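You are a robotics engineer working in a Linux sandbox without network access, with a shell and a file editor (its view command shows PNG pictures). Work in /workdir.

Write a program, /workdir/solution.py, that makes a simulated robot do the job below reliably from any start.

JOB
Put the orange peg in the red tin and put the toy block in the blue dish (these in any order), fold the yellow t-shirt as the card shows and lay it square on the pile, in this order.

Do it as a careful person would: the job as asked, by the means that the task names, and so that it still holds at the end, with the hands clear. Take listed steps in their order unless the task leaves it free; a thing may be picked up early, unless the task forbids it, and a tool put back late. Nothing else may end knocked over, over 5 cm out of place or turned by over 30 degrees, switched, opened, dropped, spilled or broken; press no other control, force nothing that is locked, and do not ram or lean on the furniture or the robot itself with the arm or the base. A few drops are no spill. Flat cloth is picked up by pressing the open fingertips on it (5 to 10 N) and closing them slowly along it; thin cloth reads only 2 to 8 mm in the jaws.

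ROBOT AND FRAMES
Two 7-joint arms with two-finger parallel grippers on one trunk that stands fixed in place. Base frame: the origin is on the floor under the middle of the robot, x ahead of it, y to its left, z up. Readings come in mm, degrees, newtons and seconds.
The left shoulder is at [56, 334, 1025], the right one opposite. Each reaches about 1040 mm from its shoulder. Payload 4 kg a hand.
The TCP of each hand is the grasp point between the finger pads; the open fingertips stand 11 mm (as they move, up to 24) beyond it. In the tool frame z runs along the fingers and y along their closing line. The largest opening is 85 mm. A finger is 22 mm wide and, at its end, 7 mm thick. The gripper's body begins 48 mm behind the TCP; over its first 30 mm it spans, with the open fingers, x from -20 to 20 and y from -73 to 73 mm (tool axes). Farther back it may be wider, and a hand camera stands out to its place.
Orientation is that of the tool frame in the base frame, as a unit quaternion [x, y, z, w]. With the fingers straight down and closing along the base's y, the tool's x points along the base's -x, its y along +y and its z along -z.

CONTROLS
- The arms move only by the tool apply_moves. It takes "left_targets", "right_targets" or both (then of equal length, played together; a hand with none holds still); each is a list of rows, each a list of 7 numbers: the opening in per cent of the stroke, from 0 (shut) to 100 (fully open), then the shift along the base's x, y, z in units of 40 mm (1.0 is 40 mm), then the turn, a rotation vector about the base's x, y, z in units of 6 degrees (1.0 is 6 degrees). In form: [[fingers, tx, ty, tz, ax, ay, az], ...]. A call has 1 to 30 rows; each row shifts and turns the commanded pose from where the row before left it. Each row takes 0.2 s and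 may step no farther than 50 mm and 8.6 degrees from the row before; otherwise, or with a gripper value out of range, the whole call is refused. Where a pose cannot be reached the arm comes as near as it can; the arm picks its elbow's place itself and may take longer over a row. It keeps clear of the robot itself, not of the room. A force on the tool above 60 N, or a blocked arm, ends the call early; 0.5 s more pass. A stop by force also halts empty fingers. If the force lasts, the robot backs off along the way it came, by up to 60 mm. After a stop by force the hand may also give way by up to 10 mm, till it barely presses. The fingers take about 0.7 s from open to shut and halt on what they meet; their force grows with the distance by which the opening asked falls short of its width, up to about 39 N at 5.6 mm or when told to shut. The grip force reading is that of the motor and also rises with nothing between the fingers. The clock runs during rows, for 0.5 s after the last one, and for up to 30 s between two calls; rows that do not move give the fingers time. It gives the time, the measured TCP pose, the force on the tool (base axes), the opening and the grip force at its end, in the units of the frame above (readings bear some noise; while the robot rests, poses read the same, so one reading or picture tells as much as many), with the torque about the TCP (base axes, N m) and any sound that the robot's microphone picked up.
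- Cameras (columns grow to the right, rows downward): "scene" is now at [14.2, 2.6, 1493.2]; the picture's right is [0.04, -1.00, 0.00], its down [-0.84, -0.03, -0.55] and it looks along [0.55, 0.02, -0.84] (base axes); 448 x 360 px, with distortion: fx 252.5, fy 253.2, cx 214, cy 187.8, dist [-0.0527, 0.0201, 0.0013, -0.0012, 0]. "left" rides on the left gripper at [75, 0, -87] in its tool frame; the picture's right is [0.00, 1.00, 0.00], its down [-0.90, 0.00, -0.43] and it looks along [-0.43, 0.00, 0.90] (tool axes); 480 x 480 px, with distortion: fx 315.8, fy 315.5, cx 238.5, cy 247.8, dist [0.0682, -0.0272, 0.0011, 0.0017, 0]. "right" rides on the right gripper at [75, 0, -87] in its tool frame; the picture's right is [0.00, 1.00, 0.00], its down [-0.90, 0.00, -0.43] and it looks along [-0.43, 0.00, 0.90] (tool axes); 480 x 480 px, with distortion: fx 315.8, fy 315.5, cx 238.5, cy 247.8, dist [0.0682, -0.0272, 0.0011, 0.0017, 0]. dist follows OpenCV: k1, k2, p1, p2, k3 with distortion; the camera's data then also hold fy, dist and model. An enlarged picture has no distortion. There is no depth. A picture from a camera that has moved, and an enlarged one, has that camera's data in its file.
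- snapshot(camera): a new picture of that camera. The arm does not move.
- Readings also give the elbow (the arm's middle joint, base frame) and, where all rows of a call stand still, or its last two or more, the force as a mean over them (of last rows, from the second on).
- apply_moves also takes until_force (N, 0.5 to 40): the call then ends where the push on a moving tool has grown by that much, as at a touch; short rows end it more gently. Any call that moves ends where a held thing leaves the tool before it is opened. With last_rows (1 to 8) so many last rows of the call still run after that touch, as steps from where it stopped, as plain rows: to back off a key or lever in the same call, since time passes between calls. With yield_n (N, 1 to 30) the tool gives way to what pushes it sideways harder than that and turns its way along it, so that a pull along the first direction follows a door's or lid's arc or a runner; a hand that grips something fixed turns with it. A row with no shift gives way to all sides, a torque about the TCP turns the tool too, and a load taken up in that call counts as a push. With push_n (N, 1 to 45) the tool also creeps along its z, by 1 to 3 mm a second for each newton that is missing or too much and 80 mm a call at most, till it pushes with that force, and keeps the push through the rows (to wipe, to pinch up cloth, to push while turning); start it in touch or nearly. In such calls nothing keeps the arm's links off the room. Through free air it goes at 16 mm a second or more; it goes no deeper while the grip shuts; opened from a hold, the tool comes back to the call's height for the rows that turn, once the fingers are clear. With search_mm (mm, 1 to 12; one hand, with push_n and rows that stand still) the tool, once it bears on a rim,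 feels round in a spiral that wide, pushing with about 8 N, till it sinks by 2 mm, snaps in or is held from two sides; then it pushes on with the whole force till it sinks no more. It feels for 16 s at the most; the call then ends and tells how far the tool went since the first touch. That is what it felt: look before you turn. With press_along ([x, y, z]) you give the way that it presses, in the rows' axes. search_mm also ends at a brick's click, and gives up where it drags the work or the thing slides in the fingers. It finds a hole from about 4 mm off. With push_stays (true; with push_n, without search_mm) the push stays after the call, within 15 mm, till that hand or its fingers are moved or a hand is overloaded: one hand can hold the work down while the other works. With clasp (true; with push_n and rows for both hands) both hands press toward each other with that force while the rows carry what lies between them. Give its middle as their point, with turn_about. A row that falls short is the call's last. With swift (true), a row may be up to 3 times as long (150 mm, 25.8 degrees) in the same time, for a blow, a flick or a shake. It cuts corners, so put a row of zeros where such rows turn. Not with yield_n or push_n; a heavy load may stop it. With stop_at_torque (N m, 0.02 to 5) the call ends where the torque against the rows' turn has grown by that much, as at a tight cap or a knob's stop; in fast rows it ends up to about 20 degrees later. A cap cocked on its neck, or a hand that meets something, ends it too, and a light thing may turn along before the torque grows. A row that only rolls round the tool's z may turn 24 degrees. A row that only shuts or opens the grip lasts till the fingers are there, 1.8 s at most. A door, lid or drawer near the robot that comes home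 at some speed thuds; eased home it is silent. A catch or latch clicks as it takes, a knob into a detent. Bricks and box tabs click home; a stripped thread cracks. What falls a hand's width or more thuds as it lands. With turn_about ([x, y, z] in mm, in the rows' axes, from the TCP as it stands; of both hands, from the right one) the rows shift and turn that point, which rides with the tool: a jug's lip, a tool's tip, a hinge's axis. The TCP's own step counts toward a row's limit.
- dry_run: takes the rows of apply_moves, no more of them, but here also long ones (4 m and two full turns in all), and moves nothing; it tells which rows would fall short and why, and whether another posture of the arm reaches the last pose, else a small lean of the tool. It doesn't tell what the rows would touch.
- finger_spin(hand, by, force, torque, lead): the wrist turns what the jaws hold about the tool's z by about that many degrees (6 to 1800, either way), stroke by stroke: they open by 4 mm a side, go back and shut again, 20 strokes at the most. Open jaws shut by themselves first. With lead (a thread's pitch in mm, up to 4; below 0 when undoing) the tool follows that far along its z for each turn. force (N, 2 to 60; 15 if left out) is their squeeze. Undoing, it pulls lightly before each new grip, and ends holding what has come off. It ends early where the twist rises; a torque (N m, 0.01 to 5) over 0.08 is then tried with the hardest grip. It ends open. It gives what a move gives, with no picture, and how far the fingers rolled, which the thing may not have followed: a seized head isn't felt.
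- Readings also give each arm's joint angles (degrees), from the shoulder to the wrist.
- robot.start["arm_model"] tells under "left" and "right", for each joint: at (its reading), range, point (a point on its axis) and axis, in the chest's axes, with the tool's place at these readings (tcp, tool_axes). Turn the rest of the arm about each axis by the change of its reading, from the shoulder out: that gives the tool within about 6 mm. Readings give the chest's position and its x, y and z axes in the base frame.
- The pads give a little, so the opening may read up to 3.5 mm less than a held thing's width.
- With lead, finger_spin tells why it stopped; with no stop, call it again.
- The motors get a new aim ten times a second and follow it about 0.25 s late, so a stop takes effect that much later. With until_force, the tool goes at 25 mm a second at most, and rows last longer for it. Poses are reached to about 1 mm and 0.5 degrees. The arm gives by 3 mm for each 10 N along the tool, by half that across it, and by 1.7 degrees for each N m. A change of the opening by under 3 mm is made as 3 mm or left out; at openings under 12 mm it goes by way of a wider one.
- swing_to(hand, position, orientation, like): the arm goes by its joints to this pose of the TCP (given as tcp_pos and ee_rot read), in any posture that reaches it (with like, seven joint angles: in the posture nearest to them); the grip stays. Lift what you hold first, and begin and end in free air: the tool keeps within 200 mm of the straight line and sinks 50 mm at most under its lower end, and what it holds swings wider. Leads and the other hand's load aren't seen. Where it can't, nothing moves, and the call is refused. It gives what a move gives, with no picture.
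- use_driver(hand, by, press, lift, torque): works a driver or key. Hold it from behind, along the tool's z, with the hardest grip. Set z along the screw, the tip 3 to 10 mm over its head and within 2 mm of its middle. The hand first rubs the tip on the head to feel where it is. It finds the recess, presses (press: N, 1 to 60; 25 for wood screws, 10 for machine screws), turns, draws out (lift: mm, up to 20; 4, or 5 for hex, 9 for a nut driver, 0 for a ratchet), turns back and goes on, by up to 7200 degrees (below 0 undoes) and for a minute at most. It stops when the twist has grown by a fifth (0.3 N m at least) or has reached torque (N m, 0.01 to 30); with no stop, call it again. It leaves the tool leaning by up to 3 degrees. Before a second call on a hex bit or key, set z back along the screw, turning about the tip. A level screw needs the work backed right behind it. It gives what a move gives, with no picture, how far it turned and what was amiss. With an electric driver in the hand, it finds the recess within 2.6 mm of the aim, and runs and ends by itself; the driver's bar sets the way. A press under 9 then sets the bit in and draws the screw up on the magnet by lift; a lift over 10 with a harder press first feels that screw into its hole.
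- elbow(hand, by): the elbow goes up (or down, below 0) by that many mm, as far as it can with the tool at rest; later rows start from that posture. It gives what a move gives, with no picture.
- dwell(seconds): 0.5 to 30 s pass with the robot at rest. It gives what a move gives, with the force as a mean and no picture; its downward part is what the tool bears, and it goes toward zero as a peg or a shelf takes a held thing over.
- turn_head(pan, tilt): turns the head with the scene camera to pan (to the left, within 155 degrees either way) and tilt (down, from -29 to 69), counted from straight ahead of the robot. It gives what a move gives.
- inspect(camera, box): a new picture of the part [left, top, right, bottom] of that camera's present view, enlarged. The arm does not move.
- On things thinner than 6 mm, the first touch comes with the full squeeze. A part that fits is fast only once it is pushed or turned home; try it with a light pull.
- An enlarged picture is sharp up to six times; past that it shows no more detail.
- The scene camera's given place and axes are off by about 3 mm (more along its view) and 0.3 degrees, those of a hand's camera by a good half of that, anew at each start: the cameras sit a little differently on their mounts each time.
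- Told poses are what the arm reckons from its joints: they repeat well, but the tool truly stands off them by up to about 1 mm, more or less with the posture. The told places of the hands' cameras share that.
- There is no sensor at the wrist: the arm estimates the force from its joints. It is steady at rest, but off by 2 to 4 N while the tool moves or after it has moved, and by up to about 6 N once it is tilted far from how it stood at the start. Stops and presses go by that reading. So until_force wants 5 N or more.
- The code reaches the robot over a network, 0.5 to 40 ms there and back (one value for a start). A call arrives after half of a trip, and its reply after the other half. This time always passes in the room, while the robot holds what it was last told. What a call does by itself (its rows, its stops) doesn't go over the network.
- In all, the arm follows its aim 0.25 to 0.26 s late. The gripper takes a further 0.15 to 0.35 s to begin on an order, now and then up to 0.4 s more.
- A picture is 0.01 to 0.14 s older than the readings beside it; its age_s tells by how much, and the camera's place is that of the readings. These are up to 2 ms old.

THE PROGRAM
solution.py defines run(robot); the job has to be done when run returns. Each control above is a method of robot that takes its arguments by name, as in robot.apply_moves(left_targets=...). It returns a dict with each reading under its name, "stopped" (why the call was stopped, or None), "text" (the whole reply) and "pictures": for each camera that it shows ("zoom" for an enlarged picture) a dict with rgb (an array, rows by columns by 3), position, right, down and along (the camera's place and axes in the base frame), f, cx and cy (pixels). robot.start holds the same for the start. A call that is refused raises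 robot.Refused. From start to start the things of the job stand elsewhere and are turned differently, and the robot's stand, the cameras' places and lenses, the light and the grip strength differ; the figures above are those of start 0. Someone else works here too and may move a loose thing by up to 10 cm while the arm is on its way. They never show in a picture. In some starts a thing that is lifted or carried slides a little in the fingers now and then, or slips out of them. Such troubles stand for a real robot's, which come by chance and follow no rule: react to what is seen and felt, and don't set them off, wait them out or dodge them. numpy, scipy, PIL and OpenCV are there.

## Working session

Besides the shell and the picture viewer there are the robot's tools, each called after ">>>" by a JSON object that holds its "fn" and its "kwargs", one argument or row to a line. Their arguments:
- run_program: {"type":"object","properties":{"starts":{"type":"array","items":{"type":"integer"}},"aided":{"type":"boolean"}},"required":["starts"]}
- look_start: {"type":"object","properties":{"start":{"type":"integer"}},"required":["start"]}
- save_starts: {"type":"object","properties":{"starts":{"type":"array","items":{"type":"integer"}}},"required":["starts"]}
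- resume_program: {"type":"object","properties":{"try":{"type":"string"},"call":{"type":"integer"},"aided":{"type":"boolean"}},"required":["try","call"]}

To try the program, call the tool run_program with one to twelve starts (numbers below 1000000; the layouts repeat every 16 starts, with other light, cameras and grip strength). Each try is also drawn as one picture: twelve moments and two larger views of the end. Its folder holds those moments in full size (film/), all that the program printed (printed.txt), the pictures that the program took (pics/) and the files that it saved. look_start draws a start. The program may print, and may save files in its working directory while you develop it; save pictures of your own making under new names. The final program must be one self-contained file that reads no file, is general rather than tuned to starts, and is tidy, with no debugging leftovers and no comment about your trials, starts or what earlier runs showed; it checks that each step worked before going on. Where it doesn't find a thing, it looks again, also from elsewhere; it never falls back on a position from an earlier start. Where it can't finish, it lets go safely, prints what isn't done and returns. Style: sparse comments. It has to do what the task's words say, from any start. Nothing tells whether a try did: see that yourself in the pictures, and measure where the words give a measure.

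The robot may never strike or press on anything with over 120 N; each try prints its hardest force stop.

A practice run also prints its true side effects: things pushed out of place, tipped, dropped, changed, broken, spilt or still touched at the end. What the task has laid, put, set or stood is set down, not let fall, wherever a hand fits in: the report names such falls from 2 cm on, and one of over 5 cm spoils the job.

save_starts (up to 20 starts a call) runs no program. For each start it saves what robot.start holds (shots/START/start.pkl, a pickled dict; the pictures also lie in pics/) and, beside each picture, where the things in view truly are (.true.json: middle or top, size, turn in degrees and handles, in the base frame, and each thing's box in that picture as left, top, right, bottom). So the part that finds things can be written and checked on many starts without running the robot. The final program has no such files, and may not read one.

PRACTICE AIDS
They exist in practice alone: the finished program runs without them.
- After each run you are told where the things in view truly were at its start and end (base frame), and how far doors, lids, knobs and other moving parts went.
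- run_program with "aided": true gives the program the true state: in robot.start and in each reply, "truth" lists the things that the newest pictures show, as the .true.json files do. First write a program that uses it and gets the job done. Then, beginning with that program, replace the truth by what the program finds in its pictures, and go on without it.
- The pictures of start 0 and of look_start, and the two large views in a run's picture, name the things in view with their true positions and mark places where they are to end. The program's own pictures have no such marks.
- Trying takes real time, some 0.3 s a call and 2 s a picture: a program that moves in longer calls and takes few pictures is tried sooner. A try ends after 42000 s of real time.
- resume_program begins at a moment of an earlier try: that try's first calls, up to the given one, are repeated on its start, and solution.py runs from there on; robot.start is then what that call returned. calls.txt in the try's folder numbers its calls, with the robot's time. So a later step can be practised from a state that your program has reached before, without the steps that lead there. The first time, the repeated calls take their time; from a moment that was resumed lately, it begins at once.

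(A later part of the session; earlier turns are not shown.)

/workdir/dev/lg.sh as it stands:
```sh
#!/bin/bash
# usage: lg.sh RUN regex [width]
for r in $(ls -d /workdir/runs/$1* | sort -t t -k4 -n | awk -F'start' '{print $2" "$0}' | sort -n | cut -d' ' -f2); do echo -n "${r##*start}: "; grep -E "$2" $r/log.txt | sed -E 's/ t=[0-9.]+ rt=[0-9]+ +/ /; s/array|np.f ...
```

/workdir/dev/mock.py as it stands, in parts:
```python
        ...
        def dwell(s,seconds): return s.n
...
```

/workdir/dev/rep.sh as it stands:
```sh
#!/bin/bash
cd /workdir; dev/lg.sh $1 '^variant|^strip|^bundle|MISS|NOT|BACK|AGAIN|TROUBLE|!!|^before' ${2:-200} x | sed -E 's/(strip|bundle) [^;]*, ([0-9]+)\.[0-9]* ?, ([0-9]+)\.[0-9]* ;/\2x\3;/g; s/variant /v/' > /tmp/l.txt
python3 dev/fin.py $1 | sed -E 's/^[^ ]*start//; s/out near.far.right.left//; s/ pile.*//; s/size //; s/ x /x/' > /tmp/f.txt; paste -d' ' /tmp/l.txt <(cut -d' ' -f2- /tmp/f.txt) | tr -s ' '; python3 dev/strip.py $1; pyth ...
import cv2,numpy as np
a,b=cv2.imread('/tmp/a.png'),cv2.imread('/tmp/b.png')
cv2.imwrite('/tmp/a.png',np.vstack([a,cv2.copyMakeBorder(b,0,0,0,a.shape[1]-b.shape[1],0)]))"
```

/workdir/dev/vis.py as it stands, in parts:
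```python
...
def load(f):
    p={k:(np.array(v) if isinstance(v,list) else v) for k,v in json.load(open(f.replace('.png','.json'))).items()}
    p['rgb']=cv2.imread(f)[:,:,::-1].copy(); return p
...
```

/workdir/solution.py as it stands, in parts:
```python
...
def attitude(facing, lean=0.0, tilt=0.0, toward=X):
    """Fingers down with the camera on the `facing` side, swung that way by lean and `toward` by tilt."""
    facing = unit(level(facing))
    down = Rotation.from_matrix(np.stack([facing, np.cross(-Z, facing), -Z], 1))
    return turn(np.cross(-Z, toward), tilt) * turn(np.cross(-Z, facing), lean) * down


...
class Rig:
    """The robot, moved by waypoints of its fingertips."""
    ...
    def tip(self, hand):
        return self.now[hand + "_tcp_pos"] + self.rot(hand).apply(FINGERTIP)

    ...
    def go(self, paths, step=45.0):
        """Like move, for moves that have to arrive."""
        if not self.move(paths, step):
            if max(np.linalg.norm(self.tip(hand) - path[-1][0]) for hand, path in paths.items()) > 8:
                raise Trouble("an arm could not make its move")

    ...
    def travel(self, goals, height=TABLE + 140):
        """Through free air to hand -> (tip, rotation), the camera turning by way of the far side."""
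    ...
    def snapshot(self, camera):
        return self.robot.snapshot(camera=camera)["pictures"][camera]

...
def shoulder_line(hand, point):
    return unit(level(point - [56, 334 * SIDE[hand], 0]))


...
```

```bash
cd /workdir && dev/rep.sh 057 2>&1 | cut -c1-200 | head -12; for r in runs/057*; do echo "${r##*start} $(grep -E '^(laid|untilted|look)' $r/log.txt | sed -E 's/ t=.*//' | tr '\n' ' ')"; done
```

```text
55: v0 ;389x178;217x185; [-6 -4 2 2] 187x183 turn 1 fill 0.90
57: v0 ;408x182;215x184; [-3 5 3 6] 198x189 turn -1 fill 0.90
59: v0 ;398x175;218x181; [-4 10 -4 13] 189x183 turn -9 fill 0.90
61: v0 ;AGAIN ;!! right hand out of reach, approached as far as the arm can: row 17 row 17: joint 4 at its end 1 is at the shoulder; short by 17.0 mm and 0.0 degrees q7, 79, -16, 1, 16, 99, 95 ;AGA [-
64: v0 ;393x177;201x179; [-14 16 -4 13] 192x185 turn -6 fill 0.91
67: v0 ;382x167;204x179;TROUBLE folding the t-shirt on to the pile: the t-shirt lies on the [-26 31 2 19] 192x180 turn -14 fill 0.90
68: v0 ;403x161;220x165;before 13. -4. -11. 2. ; [11 3 -3 3] 189x173 turn -13 fill 0.90
69: v0 ;AGAIN STOP stopped in row 8 left hand: the force on the tool changed by as much as was asked; the commanded p ;401x179;bundle 533. , 19.5, 748. , [ 0 -3 9 4] 194x192 turn -1 fill 0.90
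70: v0 ;NOT TAKEN ;388x182;198x191;before 9. 15. -12. 1. ; [ 0 -7 15 4] 188x197 turn -2 fill 0.89
74: v0 ;AGAIN ;403x174;210x188; [-12 12 0 8] 191x182 turn -5 fill 0.92
76: v0 ;393x172;204x184;before 6. 6. -22. -1. ; [ 4 -17 6 -1] 183x185 turn -2 fill 0.94
82: v0 ;407x184;220x199; [13 -3 15 6] 182x198 turn -14 fill 0.90
55 laid -7.5 untilted -8.5 look -13.5 
57 laid 17.5 laid 6.5 laid -5.5 untilted -5.5 look -6.5 
59 laid -4.5 untilted -4.5 look -21.5 
61 laid -18.5 untilted -20.5 look -27.5 
64 laid 8.5 laid 5.5 laid -1.5 untilted -1.5 look -32.5 
67 laid 24.5 laid 3.5 laid -5.5 untilted -5.5 look -35.5 
68 laid 0.5 laid -0.5 untilted -0.5 look -6.5 look -10.5 
69 laid 18.5 laid 13.5 laid 3.5 untilted -2.5 look -1.5 
70 laid 5.5 laid 5.5 laid 2.5 untilted -1.5 look -8.5 look -15.5 
74 laid 22.5 laid 9.5 laid -3.5 untilted -2.5 look -11.5 
76 laid 8.5 laid 5.5 laid 3.5 untilted -1.5 look 1.5 look -2.5 
82 laid 6.5 laid 4.5 laid -0.5 untilted -2.5 look -4.5 
```

View /tmp/a.png

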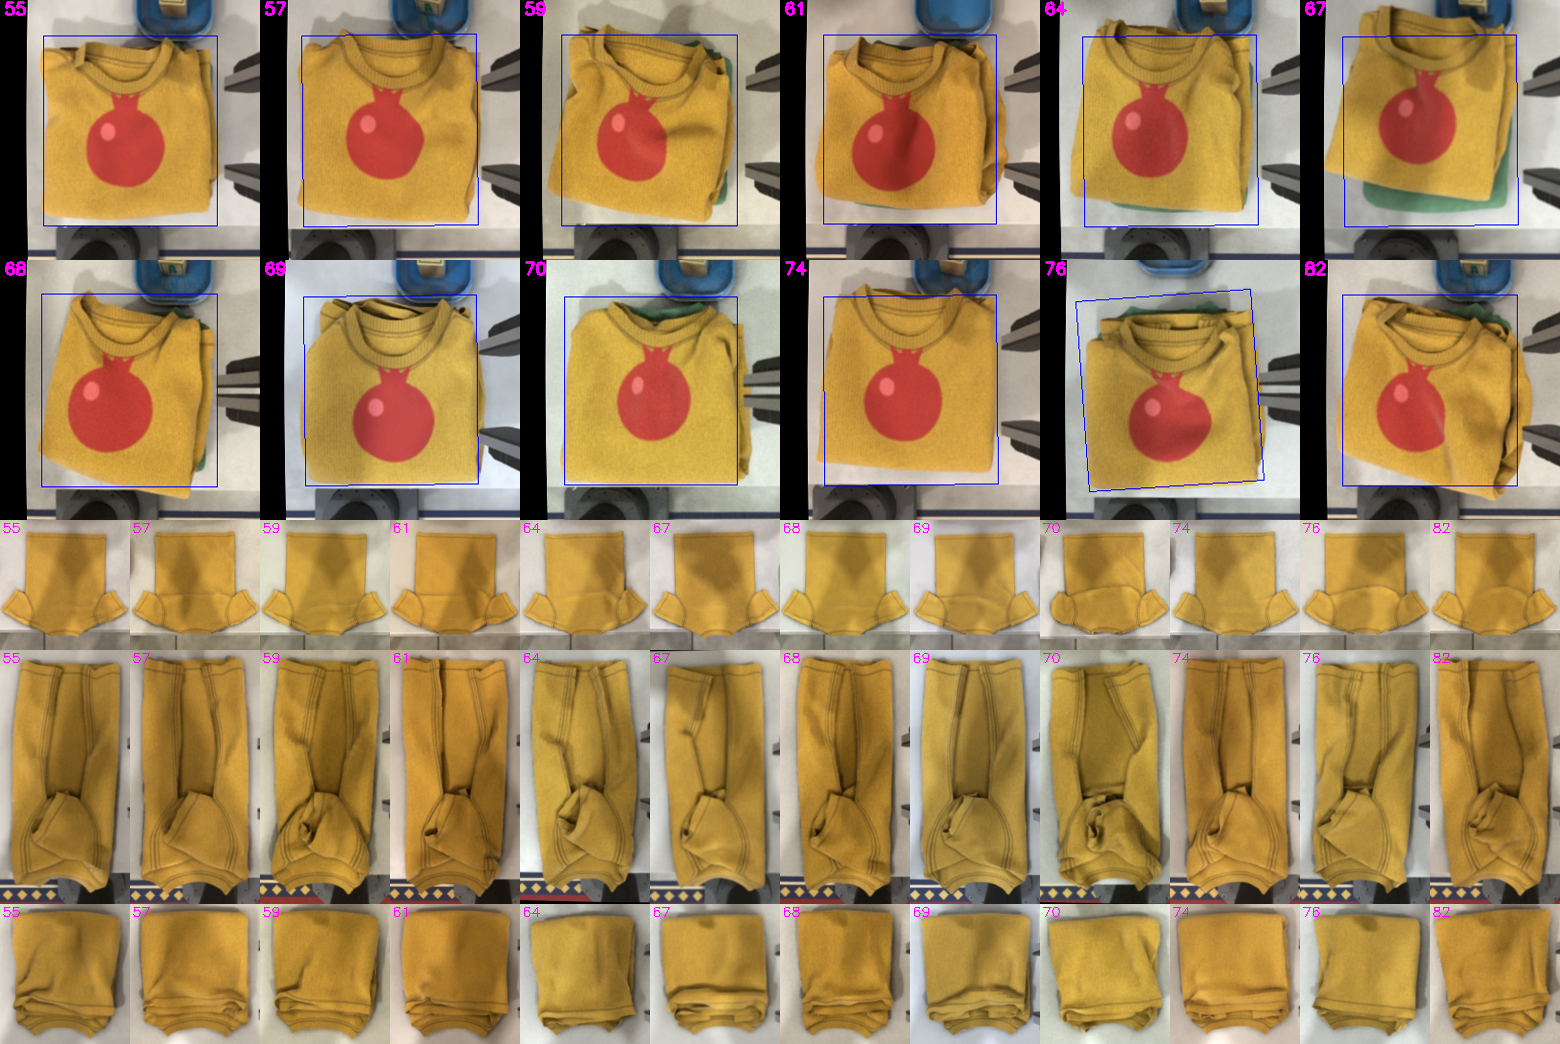

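```bash
cd /workdir; sed '/^shirt/q' runs/057_start61/log.txt | cut -c1-330; echo; sed '/^side/q' runs/057_start70/log.txt | cut -c1-230; echo; sed '/^shirt/q' runs/057_start69/log.txt | cut -c1-230
```

```text
variant 0 
picked t=30.9 rt=26  | l [601, 326, 766] F[1, 2, -1] w18.7
vessel 6 t=32.7 rt=29  | l [570, 482, 800] F[0, 3, 1] w18.7
picked t=60.5 rt=57  | r [723, -209, 766] F[1, -2, -2] w0.0
AGAIN t=60.5 rt=57  | r [723, -209, 766] F[1, -2, -2] w0.0
!! right hand out of reach, approached as far as the arm can: row 17 (row 17: joint 4 at its end (1 is at the shoulder); short by 17.0 mm and 0.0 degrees) q[[7, 79, -16, 1, 16, 99, 95]] t=76.3 rt=74  | r [777, -230, 826] F[2, -1, 0] w60.3
AGAIN t=76.3 rt=74  | r [777, -230, 826] F[2, -1, 0] w60.3
!! right hand out of reach, approached as far as the arm can: row 17 (row 17: joint 4 at its end (1 is at the shoulder); short by 18.0 mm and 0.0 degrees) q[[7, 78, -18, 4, 18, 97, 95]] t=92.0 rt=89  | r [776, -230, 826] F[1, -3, -1] w60.3
AGAIN t=92.0 rt=89  | r [776, -230, 826] F[1, -3, -1] w60.3
!! right hand out of reach, approached as far as the arm can: row 17 (row 17: joint 4 at its end (1 is at the shoulder); short by 17.0 mm and 0.0 degrees) q[[7, 79, -14, 1, 14, 99, 96]] t=107.2 rt=103  | r [777, -231, 827] F[2, 0, 0] w60.3
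AGAIN t=107.2 rt=103  | r [777, -231, 827] F[2, 0, 0] w60.3
!! right hand out of reach, approached as far as the arm can: row 17 (row 17: joint 4 at its end (1 is at the shoulder); short by 18.0 mm and 0.0 degrees) q[[7, 79, -15, 1, 15, 99, 96]] t=122.2 rt=117  | r [776, -231, 826] F[1, -1, -1] w60.3
AGAIN t=122.2 rt=117  | r [776, -231, 826] F[1, -1, -1] w60.3
!! right hand out of reach, approached as far as the arm can: row 17 (row 17: joint 4 at its end (1 is at the shoulder); short by 17.0 mm and 0.0 degrees) q[[7, 78, -11, 3, 11, 98, 95]] t=136.9 rt=131  | r [777, -231, 826] F[2, -1, -1] w60.3
AGAIN t=136.9 rt=131  | r [777, -231, 826] F[2, -1, -1] w60.3
TROUBLE putting the block in the dish: the toy block is not in the blue dish t=136.9 rt=131  | r [777, -231, 826] F[2, -1, -1] w60.3
shirt Shirt(hem=array([422.91,  88.61, 743.  ]), axis=array([1., 0., 0.]), scale=array([1., 1.]), match=np.float64(0.9738379793383922), face_up=np.True_) t=149.3 rt=143 

variant 0 
picked t=29.5 rt=25  | l [559, 441, 765] F[1, -1, 0] w19.3
vessel 66 t=31.9 rt=30  | l [655, 337, 800] F[-2, -3, 0] w19.3
vessel 6 t=38.5 rt=40  | l [685, 274, 800] F[-1, -1, -1] w19.3
picked t=69.8 rt=72  | r [774, -266, 770] F[1, 0, -1] w31.9
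vessel 3 t=72.3 rt=76  | r [692, -418, 785] F[0, 0, 0] w31.9
shirt Shirt(hem=array([429.11, -10.35, 743.  ]), axis=array([ 1., -0.,  0.]), scale=array([1.  , 1.01]), match=np.float64(0.9778699967783011), face_up=np.True_) t=92.7 rt=98 
edge 403.0 lane -29.401504210928806 t=92.7 rt=98 
offset [-9.5, -9.5] t=99.7 rt=104  | l [772, 130, 788] F[0, -1, 0] w43.1 | r [772, -150, 788] F[0, 0, 2] w43.1
down t=102.5 rt=122  | l [764, 130, 743] F[-2, 1, 5] w44.0 | r [761, -150, 743] F[-2, 0, 4] w43.1
shut t=104.4 rt=155  | l [746, 120, 745] F[1, 0, 7] w2.8 | r [744, -141, 744] F[1, -2, 7] w3.1
low t=115.0 rt=309  | l [452, 109, 749] F[-2, -4, 1] w2.8 | r [452, -168, 749] F[0, 1, 1] w3.1
shirt Shirt(hem=array([780.47, -25.88, 743.  ]), axis=array([-1.  , -0.04,  0.  ]), scale=array([0.95, 0.97]), match=np.float64(0.9641657810839532), face_up=np.False_) t=125.2 rt=345 
side 147 204 t=125.2 rt=346 

variant 0 
picked t=32.7 rt=27  | l [545, 476, 767] F[0, 0, -2] w18.7
vessel 7 t=35.6 rt=30  | l [658, 385, 800] F[0, -1, -1] w18.7
AGAIN t=38.3 rt=34 STOP stopped in row 8 (left hand): the force on the tool changed by as much as was asked; the commanded p | l [657, 384, 761] F[1, 0, 2] w0.0
picked t=54.5 rt=51  | l [667, 385, 771] F[-1, 0, 1] w19.1
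vessel 7 t=55.8 rt=53  | l [658, 385, 800] F[0, 1, 0] w19.1
picked t=84.7 rt=83  | r [714, -222, 768] F[-1, -2, 2] w31.9
vessel 3 t=86.4 rt=86  | r [695, -369, 784] F[0, -2, 0] w31.9
shirt Shirt(hem=array([420.43,  72.75, 743.  ]), axis=array([ 1.  , -0.08,  0.  ]), scale=array([0.97, 1.  ]), match=np.float64(0.9732013851332263), face_up=np.True_) t=106.4 rt=109 
```

View /workdir/runs/057_start70/film.png

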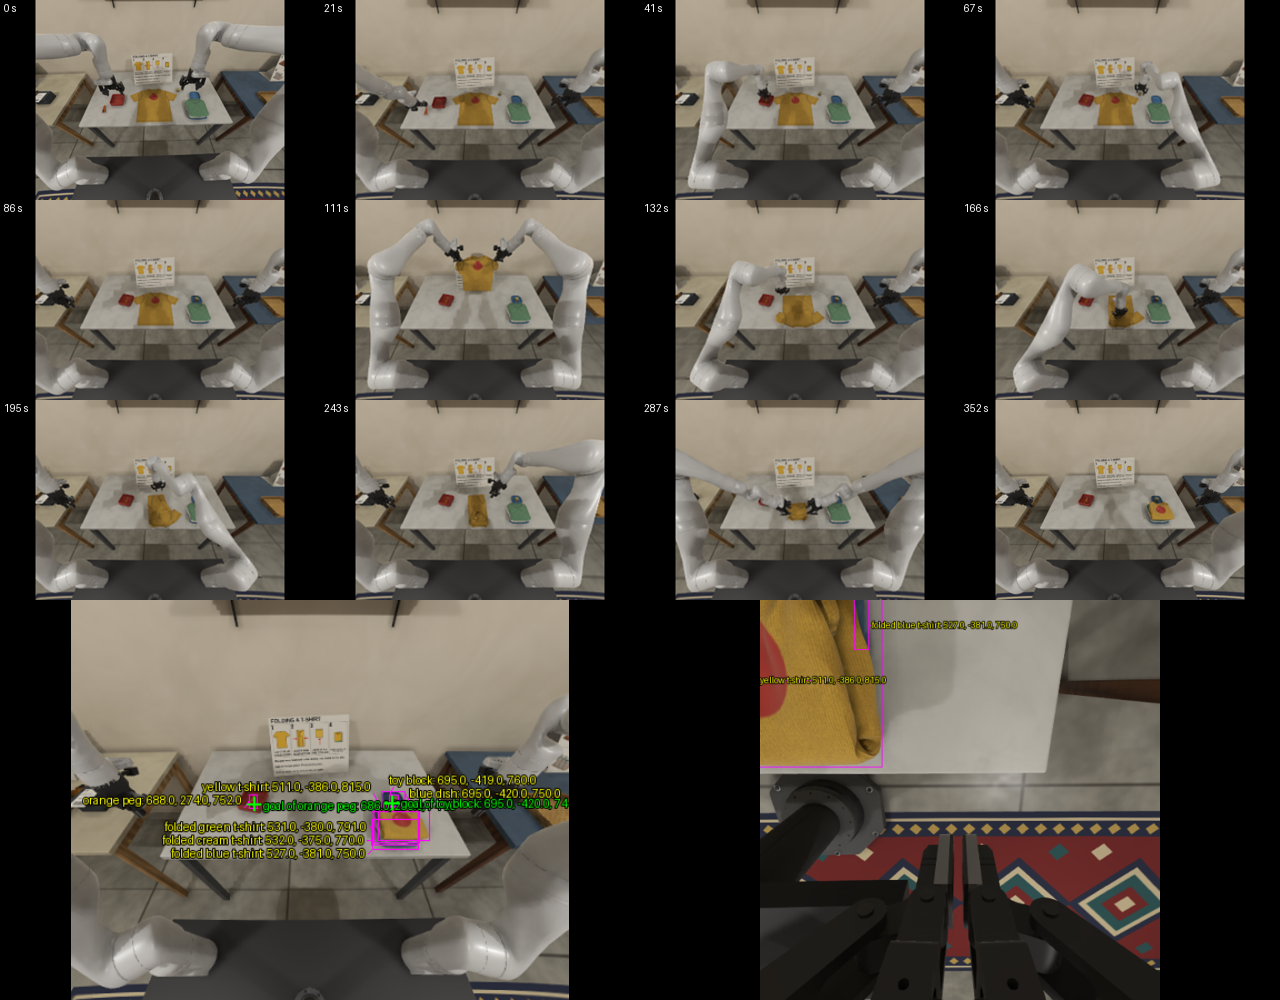

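```bash
cd /workdir && cat dev/grid.py | head -20; ls runs/057_start70/pics/*left.png | head -9; python3 - <<'P'
import cv2,glob,numpy as np,json
fs=sorted(glob.glob('/workdir/runs/057_start70/pics/*left.png'))[1:7]
for f in fs:
    d=json.load(open(f[:-4]+'.json')); print(f[-12:],np.round(d['position']),np.round(d['along'],2),np.round(d['right'],2))
ims=[cv2.resize(cv2.imread(f),(400,400)) for f in fs]
cv2.imwrite('/tmp/a.png',np.vstack([np.hstack(ims[:3]),np.hstack(ims[3:])]))
P
sed -n 10,36p runs/057_start70/calls.txt | tr '\n' ';'
```

```text
import sys,glob,cv2,numpy as np
# usage: grid.py RUN pattern picks cols width [crop l,t,r,b fractions]
run,pat,picks,cols,W=sys.argv[1:6]; cols=int(cols); W=int(W)
crop=[float(v) for v in sys.argv[6].split(',')] if len(sys.argv)>6 else [0,0,1,1]
ims=[]
for r in [r for k in run.split(',') for r in sorted(glob.glob(f'/workdir/runs/{k}'+('' if 'start' in k else '*')),key=lambda r:int(r.split('start')[-1]))]:
    fs=[f for f in sorted(glob.glob(r+f'/pics/*{pat}*.png')) if not f.split('/')[-1].startswith('000')]
    for i in map(int,picks.split(',')):
        im=cv2.imread(fs[i]) if -len(fs)<=i<len(fs) else np.zeros((358,448,3),np.uint8); h,w=im.shape[:2]
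        im=im[int(crop[1]*h):int(crop[3]*h),int(crop[0]*w):int(crop[2]*w)]
        im=cv2.convertScaleAbs(im,alpha=min(2,225/max(1,np.percentile(im[...,2],97))))
        im=cv2.resize(im,(W,int(W*im.shape[0]/im.shape[1])),interpolation=cv2.INTER_CUBIC)
        cv2.putText(im,r.split('start')[-1],(4,14),0,0.55,(255,0,255),2); ims.append(im)
H=max(i.shape[0] for i in ims); ims=[cv2.copyMakeBorder(i,0,H-i.shape[0],0,0,0) for i in ims]
while len(ims)%cols: ims.append(ims[0]*0)
cv2.imwrite('/tmp/a.png',np.vstack([np.hstack(ims[i:i+cols]) for i in range(0,len(ims),cols)]))
runs/057_start70/pics/000_left.png
runs/057_start70/pics/013_left.png
runs/057_start70/pics/016_left.png
runs/057_start70/pics/019_left.png
runs/057_start70/pics/026_left.png
runs/057_start70/pics/029_left.png
runs/057_start70/pics/031_left.png
runs/057_start70/pics/033_left.png
runs/057_start70/pics/042_left.png
013_left.png [ 626.  341. 1010.] [-0.02  0.   -1.  ] [ 0.02 -1.   -0.  ]
016_left.png [555. 447. 971.] [-0.01 -0.   -1.  ] [ 0.22 -0.97 -0.  ]
019_left.png [634. 446. 932.] [-0.43 -0.04 -0.9 ] [ 0.08 -1.    0.  ]
026_left.png [729. 336. 912.] [-0.43  0.   -0.9 ] [ 0.01 -1.   -0.  ]
029_left.png [ 621.  332. 1010.] [-0.01  0.01 -1.  ] [-0.   -1.   -0.01]
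031_left.png [ 654.  270. 1011.] [-0.01  0.   -1.  ] [-0.1  -0.99  0.  ]
10 18.6 s apply_moves;11 18.7 s snapshot;12 20.5 s apply_moves;13 20.6 s snapshot;14 22.1 s apply_moves;15 23.8 s apply_moves;16 23.8 s snapshot;17 24.7 s apply_moves;18 27.0 s apply_moves;19 28.5 s apply_moves;20 29.5 s apply_moves;21 31.9 s apply_moves;22 32.0 s snapshot;23 34.8 s apply_moves;24 34.8 s snapshot;25 36.5 s apply_moves;26 36.5 s snapshot;27 38.5 s apply_moves;28 38.5 s snapshot;29 40.7 s apply_moves;30 43.0 s apply_moves;31 44.7 s apply_moves;32 45.6 s apply_moves;33 46.6 s apply_moves;34 48.5 s apply_moves;35 48.5 s snapshot;36 50.2 s apply_moves;
```

View /tmp/a.png

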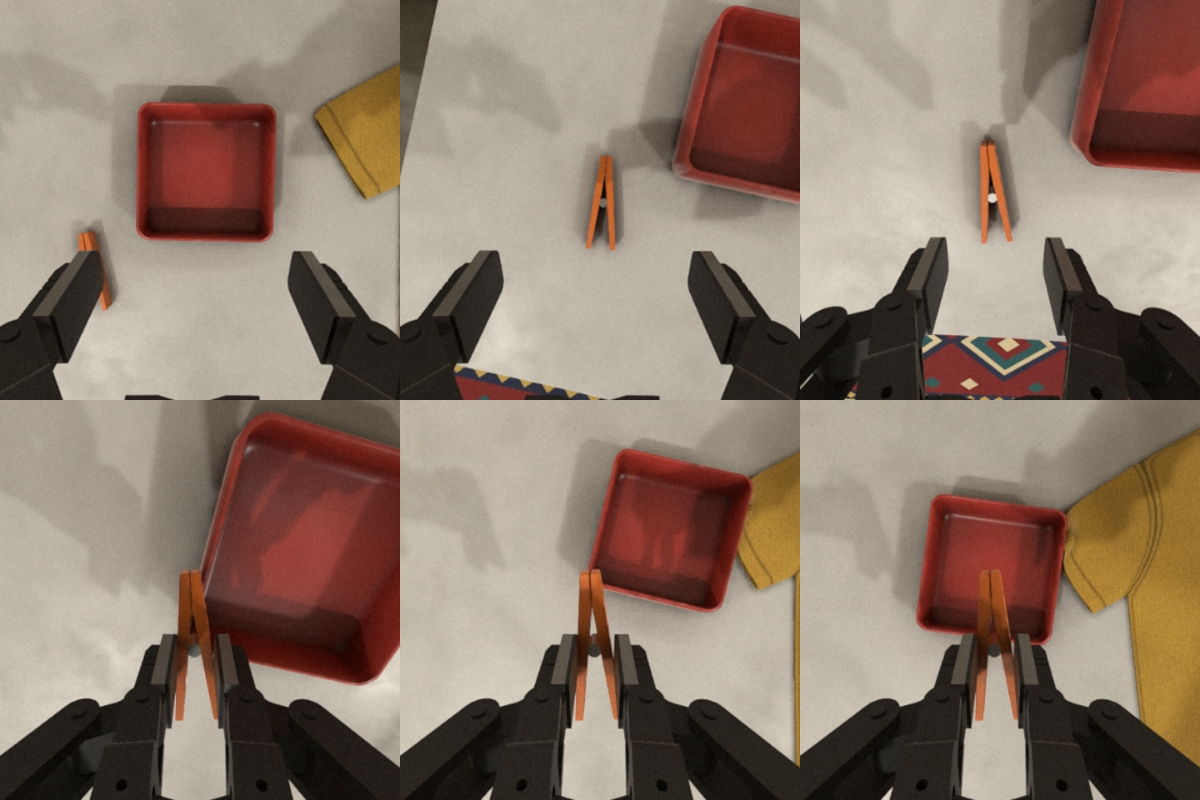

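```bash
cd /workdir && grep -HE '^vessel ([2-9][0-9]|1[89]|[0-9]{3}|inf)' runs/*/log.txt | cut -c1-110 | tail -12; cat runs/057_start70/printed.txt | head; cat parts/{a,b,c,d,e,dev}.py > solution.py; cat >> solution.py <<'P'

def run(robot):
    rig = Rig(robot); rig.gap["left"] = 0
    def tin(tag):
        r = robot.snapshot(camera="left")
        t = r["truth"]; t = t["things"] if isinstance(t, dict) and "things" in t else t
        print(tag, rig.now["t"], rig.tip("left").round(), str([x for x in t if "tin" in str(x)])[:110])
    tin("start")
    rot = attitude(shoulder_line("left", np.array([655, 337, 0])), 0)
    rig.travel({"left": (np.array([655, 337, 800.]), rot)}, 800)
    print(rig.now["text"][:300])
    tin("after")
P
```

```text
runs/057_start70/log.txt:vessel 66 t=31.9 rt=30  | l [655, 337, 800] F[-2, -3, 0] w19.3
```

>>> {"fn": "resume_program", "kwargs": {
  "try": "057_start70",
  "call": 20,
  "aided": true
}}

```text
start 70: the program ran to its end; ended at 31 s after 3 calls; force stops 0; side effects: kt tin was pushed out of place; kt clip0 is still touched; picture: runs/058_start70/film.png
truly, at the start (base frame, mm): orange peg middle [560.0, 444.0, 748.0], turned 9.0 degrees; red tin top [655.0, 335.0, 744.0], turned -90.0 degrees; toy block middle [776.0, -267.0, 756.0], turned 148.0 degrees; blue dish top [695.0, -420.0, 744.0], turned -90.0 degrees; yellow t-shirt middle [625.0, -10.0, 742.0], its own corners (two of the hem, then the upper outer ends) [[420.0, 141.0, 742.0], [420.0, -161.0, 743.0], [726.0, -240.0, 743.0], [726.0, 220.0, 743.0]], the middle of its top edge [805.0, -10.0, 742.0], 100% lying open; folded green t-shirt middle [530.0, -380.0, 791.0], turned -90.0 degrees; folded cream t-shirt middle [532.0, -375.0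, 770.0], turned -89.0 degrees; red tin middle [655.0, 335.0, 760.0], turned -90.0 degrees; folded blue t-shirt middle [527.0, -381.0, 750.0], turned -91.0 degrees; blue dish middle [695.0, -420.0, 750.0], turned -90.0 degrees
truly, at the end (base frame, mm): orange peg middle [656.0, 338.0, 795.0], turned 4.0 degrees; red tin top [686.0, 272.0, 744.0], turned -103.0 degrees; toy block middle [776.0, -267.0, 756.0], turned 148.0 degrees; blue dish top [695.0, -420.0, 744.0], turned -90.0 degrees; yellow t-shirt middle [625.0, -10.0, 742.0], its own corners (two of the hem, then the upper outer ends) [[420.0, 141.0, 742.0], [420.0, -161.0, 743.0], [726.0, -240.0, 743.0], [721.0, 201.0, 764.0]], the middle of its top edge [805.0, -10.0, 742.0], 100% lying open; red tin middle [686.0, 272.0, 760.0], turned -103.0 degrees; folded green t-shirt middle [530.0, -380.0, 791.0], turned -90.0 degrees; folded cream t-shirt middle [532.0, -375.0, 770.0], turned -89.0 degrees; folded blue t-shirt middle [527.0, -381.0, 750.0], turned -91.0 degrees; blue dish middle [695.0, -420.0, 750.0], turned -90.0 degrees
start 29.5 [559. 441. 766.] [{'name': 'red tin', 'top': [655.0, 335.0, 744.0], 'size': [110.0, 110.0], 'yaw': -90.0}, {'name': 'red tin', 
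t: 31.2
left_tcp_pos: [655.6, 337.2, 823.5]
left_ee_rot: [1.0, 0.003, -0.001, 0.0]
left_ft_force: [-0.1, -1.8, 1.2]
left_wrist_torque: [0.43, 0.1, 0.03]
left_gripper_width: 19.3
left_grip_force: 22.0
left_joint angles: [-3.7, 50.9, -5.9, 69.7, 5.3, 59.8, -3.1]
left_elbow: [385.1, 356.9, 1291.0]
righ
after 31.2 [656. 337. 800.] [{'name': 'red tin', 'top': [686.0, 272.0, 744.0], 'size': [110.0, 110.0], 'yaw': -103.0}, {'name': 'red tin',
```

```bash
cd /workdir && python3 - <<'P'
s=open('solution.py').read()
a=s.index('    rig.travel({"left": (np.array([655, 337, 800.])')
s=s[:a]+'''    for p in ([559, 441, 800.], [590, 407, 800.], [620, 375, 800.], [655, 337, 800.]):
        rig.go({"left": [(np.array(p), rot)]}); tin("step")
    rig.now = robot.dwell(seconds=2); tin("later")
'''
open('solution.py','w').write(s)
P
```

```text
(no output)
```

>>> {"fn": "resume_program", "kwargs": {
  "try": "057_start70",
  "call": 20,
  "aided": true
}}

```text
start 70: the program ran to its end; ended at 36 s after 11 calls; force stops 0; side effects: kt clip0 is still touched; picture: runs/059_start70/film.png
truly, at the start (base frame, mm): orange peg middle [560.0, 444.0, 748.0], turned 9.0 degrees; red tin top [655.0, 335.0, 744.0], turned -90.0 degrees; toy block middle [776.0, -267.0, 756.0], turned 148.0 degrees; blue dish top [695.0, -420.0, 744.0], turned -90.0 degrees; yellow t-shirt middle [625.0, -10.0, 742.0], its own corners (two of the hem, then the upper outer ends) [[420.0, 141.0, 742.0], [420.0, -161.0, 743.0], [726.0, -240.0, 743.0], [726.0, 220.0, 743.0]], the middle of its top edge [805.0, -10.0, 742.0], 100% lying open; folded green t-shirt middle [530.0, -380.0, 791.0], turned -90.0 degrees; folded cream t-shirt middle [532.0, -375.0, 770.0], turned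 -89.0 degrees; red tin middle [655.0, 335.0, 760.0], turned -90.0 degrees; folded blue t-shirt middle [527.0, -381.0, 750.0], turned -91.0 degrees; blue dish middle [695.0, -420.0, 750.0], turned -90.0 degrees
truly, at the end (base frame, mm): orange peg middle [655.0, 337.0, 796.0], turned 4.0 degrees; red tin top [666.0, 307.0, 744.0], turned -91.0 degrees; toy block middle [776.0, -267.0, 756.0], turned 148.0 degrees; blue dish top [695.0, -420.0, 744.0], turned -90.0 degrees; yellow t-shirt middle [625.0, -10.0, 742.0], its own corners (two of the hem, then the upper outer ends) [[420.0, 141.0, 742.0], [420.0, -161.0, 743.0], [726.0, -240.0, 743.0], [726.0, 220.0, 743.0]], the middle of its top edge [805.0, -10.0, 742.0], 100% lying open; red tin middle [666.0, 307.0, 760.0], turned -91.0 degrees; folded green t-shirt middle [530.0, -380.0, 791.0], turned -90.0 degrees; folded cream t-shirt middle [532.0, -375.0, 770.0], turned -89.0 degrees; folded blue t-shirt middle [527.0, -381.0, 750.0], turned -91.0 degrees; blue dish middle [695.0, -420.0, 750.0], turned -90.0 degrees
start 29.5 [559. 441. 766.] [{'name': 'red tin', 'top': [655.0, 335.0, 744.0], 'size': [110.0, 110.0], 'yaw': -90.0}, {'name': 'red tin', 
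step 30.2 [560. 442. 800.] [{'name': 'red tin', 'top': [655.0, 335.0, 744.0], 'size': [110.0, 110.0], 'yaw': -90.0}, {'name': 'red tin', 
step 31.4 [590. 405. 800.] [{'name': 'red tin', 'top': [655.0, 335.0, 744.0], 'size': [110.0, 110.0], 'yaw': -90.0}, {'name': 'red tin', 
step 32.1 [620. 376. 799.] [{'name': 'red tin', 'top': [665.0, 311.0, 744.0], 'size': [110.0, 110.0], 'yaw': -90.0}, {'name': 'red tin', 
step 33.3 [655. 336. 800.] [{'name': 'red tin', 'top': [666.0, 307.0, 744.0], 'size': [110.0, 110.0], 'yaw': -91.0}, {'name': 'red tin', 
later 35.8 [655. 336. 800.] [{'name': 'red tin', 'top': [666.0, 307.0, 744.0], 'size': [110.0, 110.0], 'yaw': -91.0}, {'name': 'red tin',
```

```bash
cd /workdir && for f in $(grep -lE '^AGAIN' runs/*/log.txt); do echo "$(echo $f | cut -d/ -f2) $(grep -B2 -m1 -E '^AGAIN' $f | sed -E 's/ t=[^|]*//; s/F\[[^]]*\]//' | tr '\n' ' ' | cut -c1-170)"; done | tail -32; python3 dev/grid.py 057 left 3 6 260 0.25,0.3,0.75,0.9
```

```text
027_start22 variant 1  picked| l [563, 440, 766]  w0.0 AGAIN| l [563, 440, 766]  w0.0 
033_start35 variant 0  picked| l [499, 358, 766]  w0.0 AGAIN| l [499, 358, 766]  w0.0 
044_start54 variant 2  picked| l [562, 442, 766]  w0.0 AGAIN| l [562, 442, 766]  w0.0 
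056_start60 vessel 7| l [661, 383, 801]  w18.5 picked| r [721, -219, 768]  w0.0 AGAIN| r [721, -219, 768]  w0.0 
056_start61 vessel 7| l [570, 483, 801]  w18.7 picked| r [723, -208, 769]  w0.0 AGAIN| r [723, -208, 769]  w0.0 
056_start67 variant 0  picked| l [503, 360, 766]  w0.0 AGAIN| l [503, 360, 766]  w0.0 
057_start61 vessel 6| l [570, 482, 800]  w18.7 picked| r [723, -209, 766]  w0.0 AGAIN| r [723, -209, 766]  w0.0 
057_start69 picked| l [545, 476, 767]  w18.7 vessel 7| l [658, 385, 800]  w18.7 AGAIN| l [657, 384, 761]  w0.0 
057_start74 variant 0  picked| l [476, 395, 765]  w0.0 AGAIN| l [476, 395, 765]  w0.0 
```

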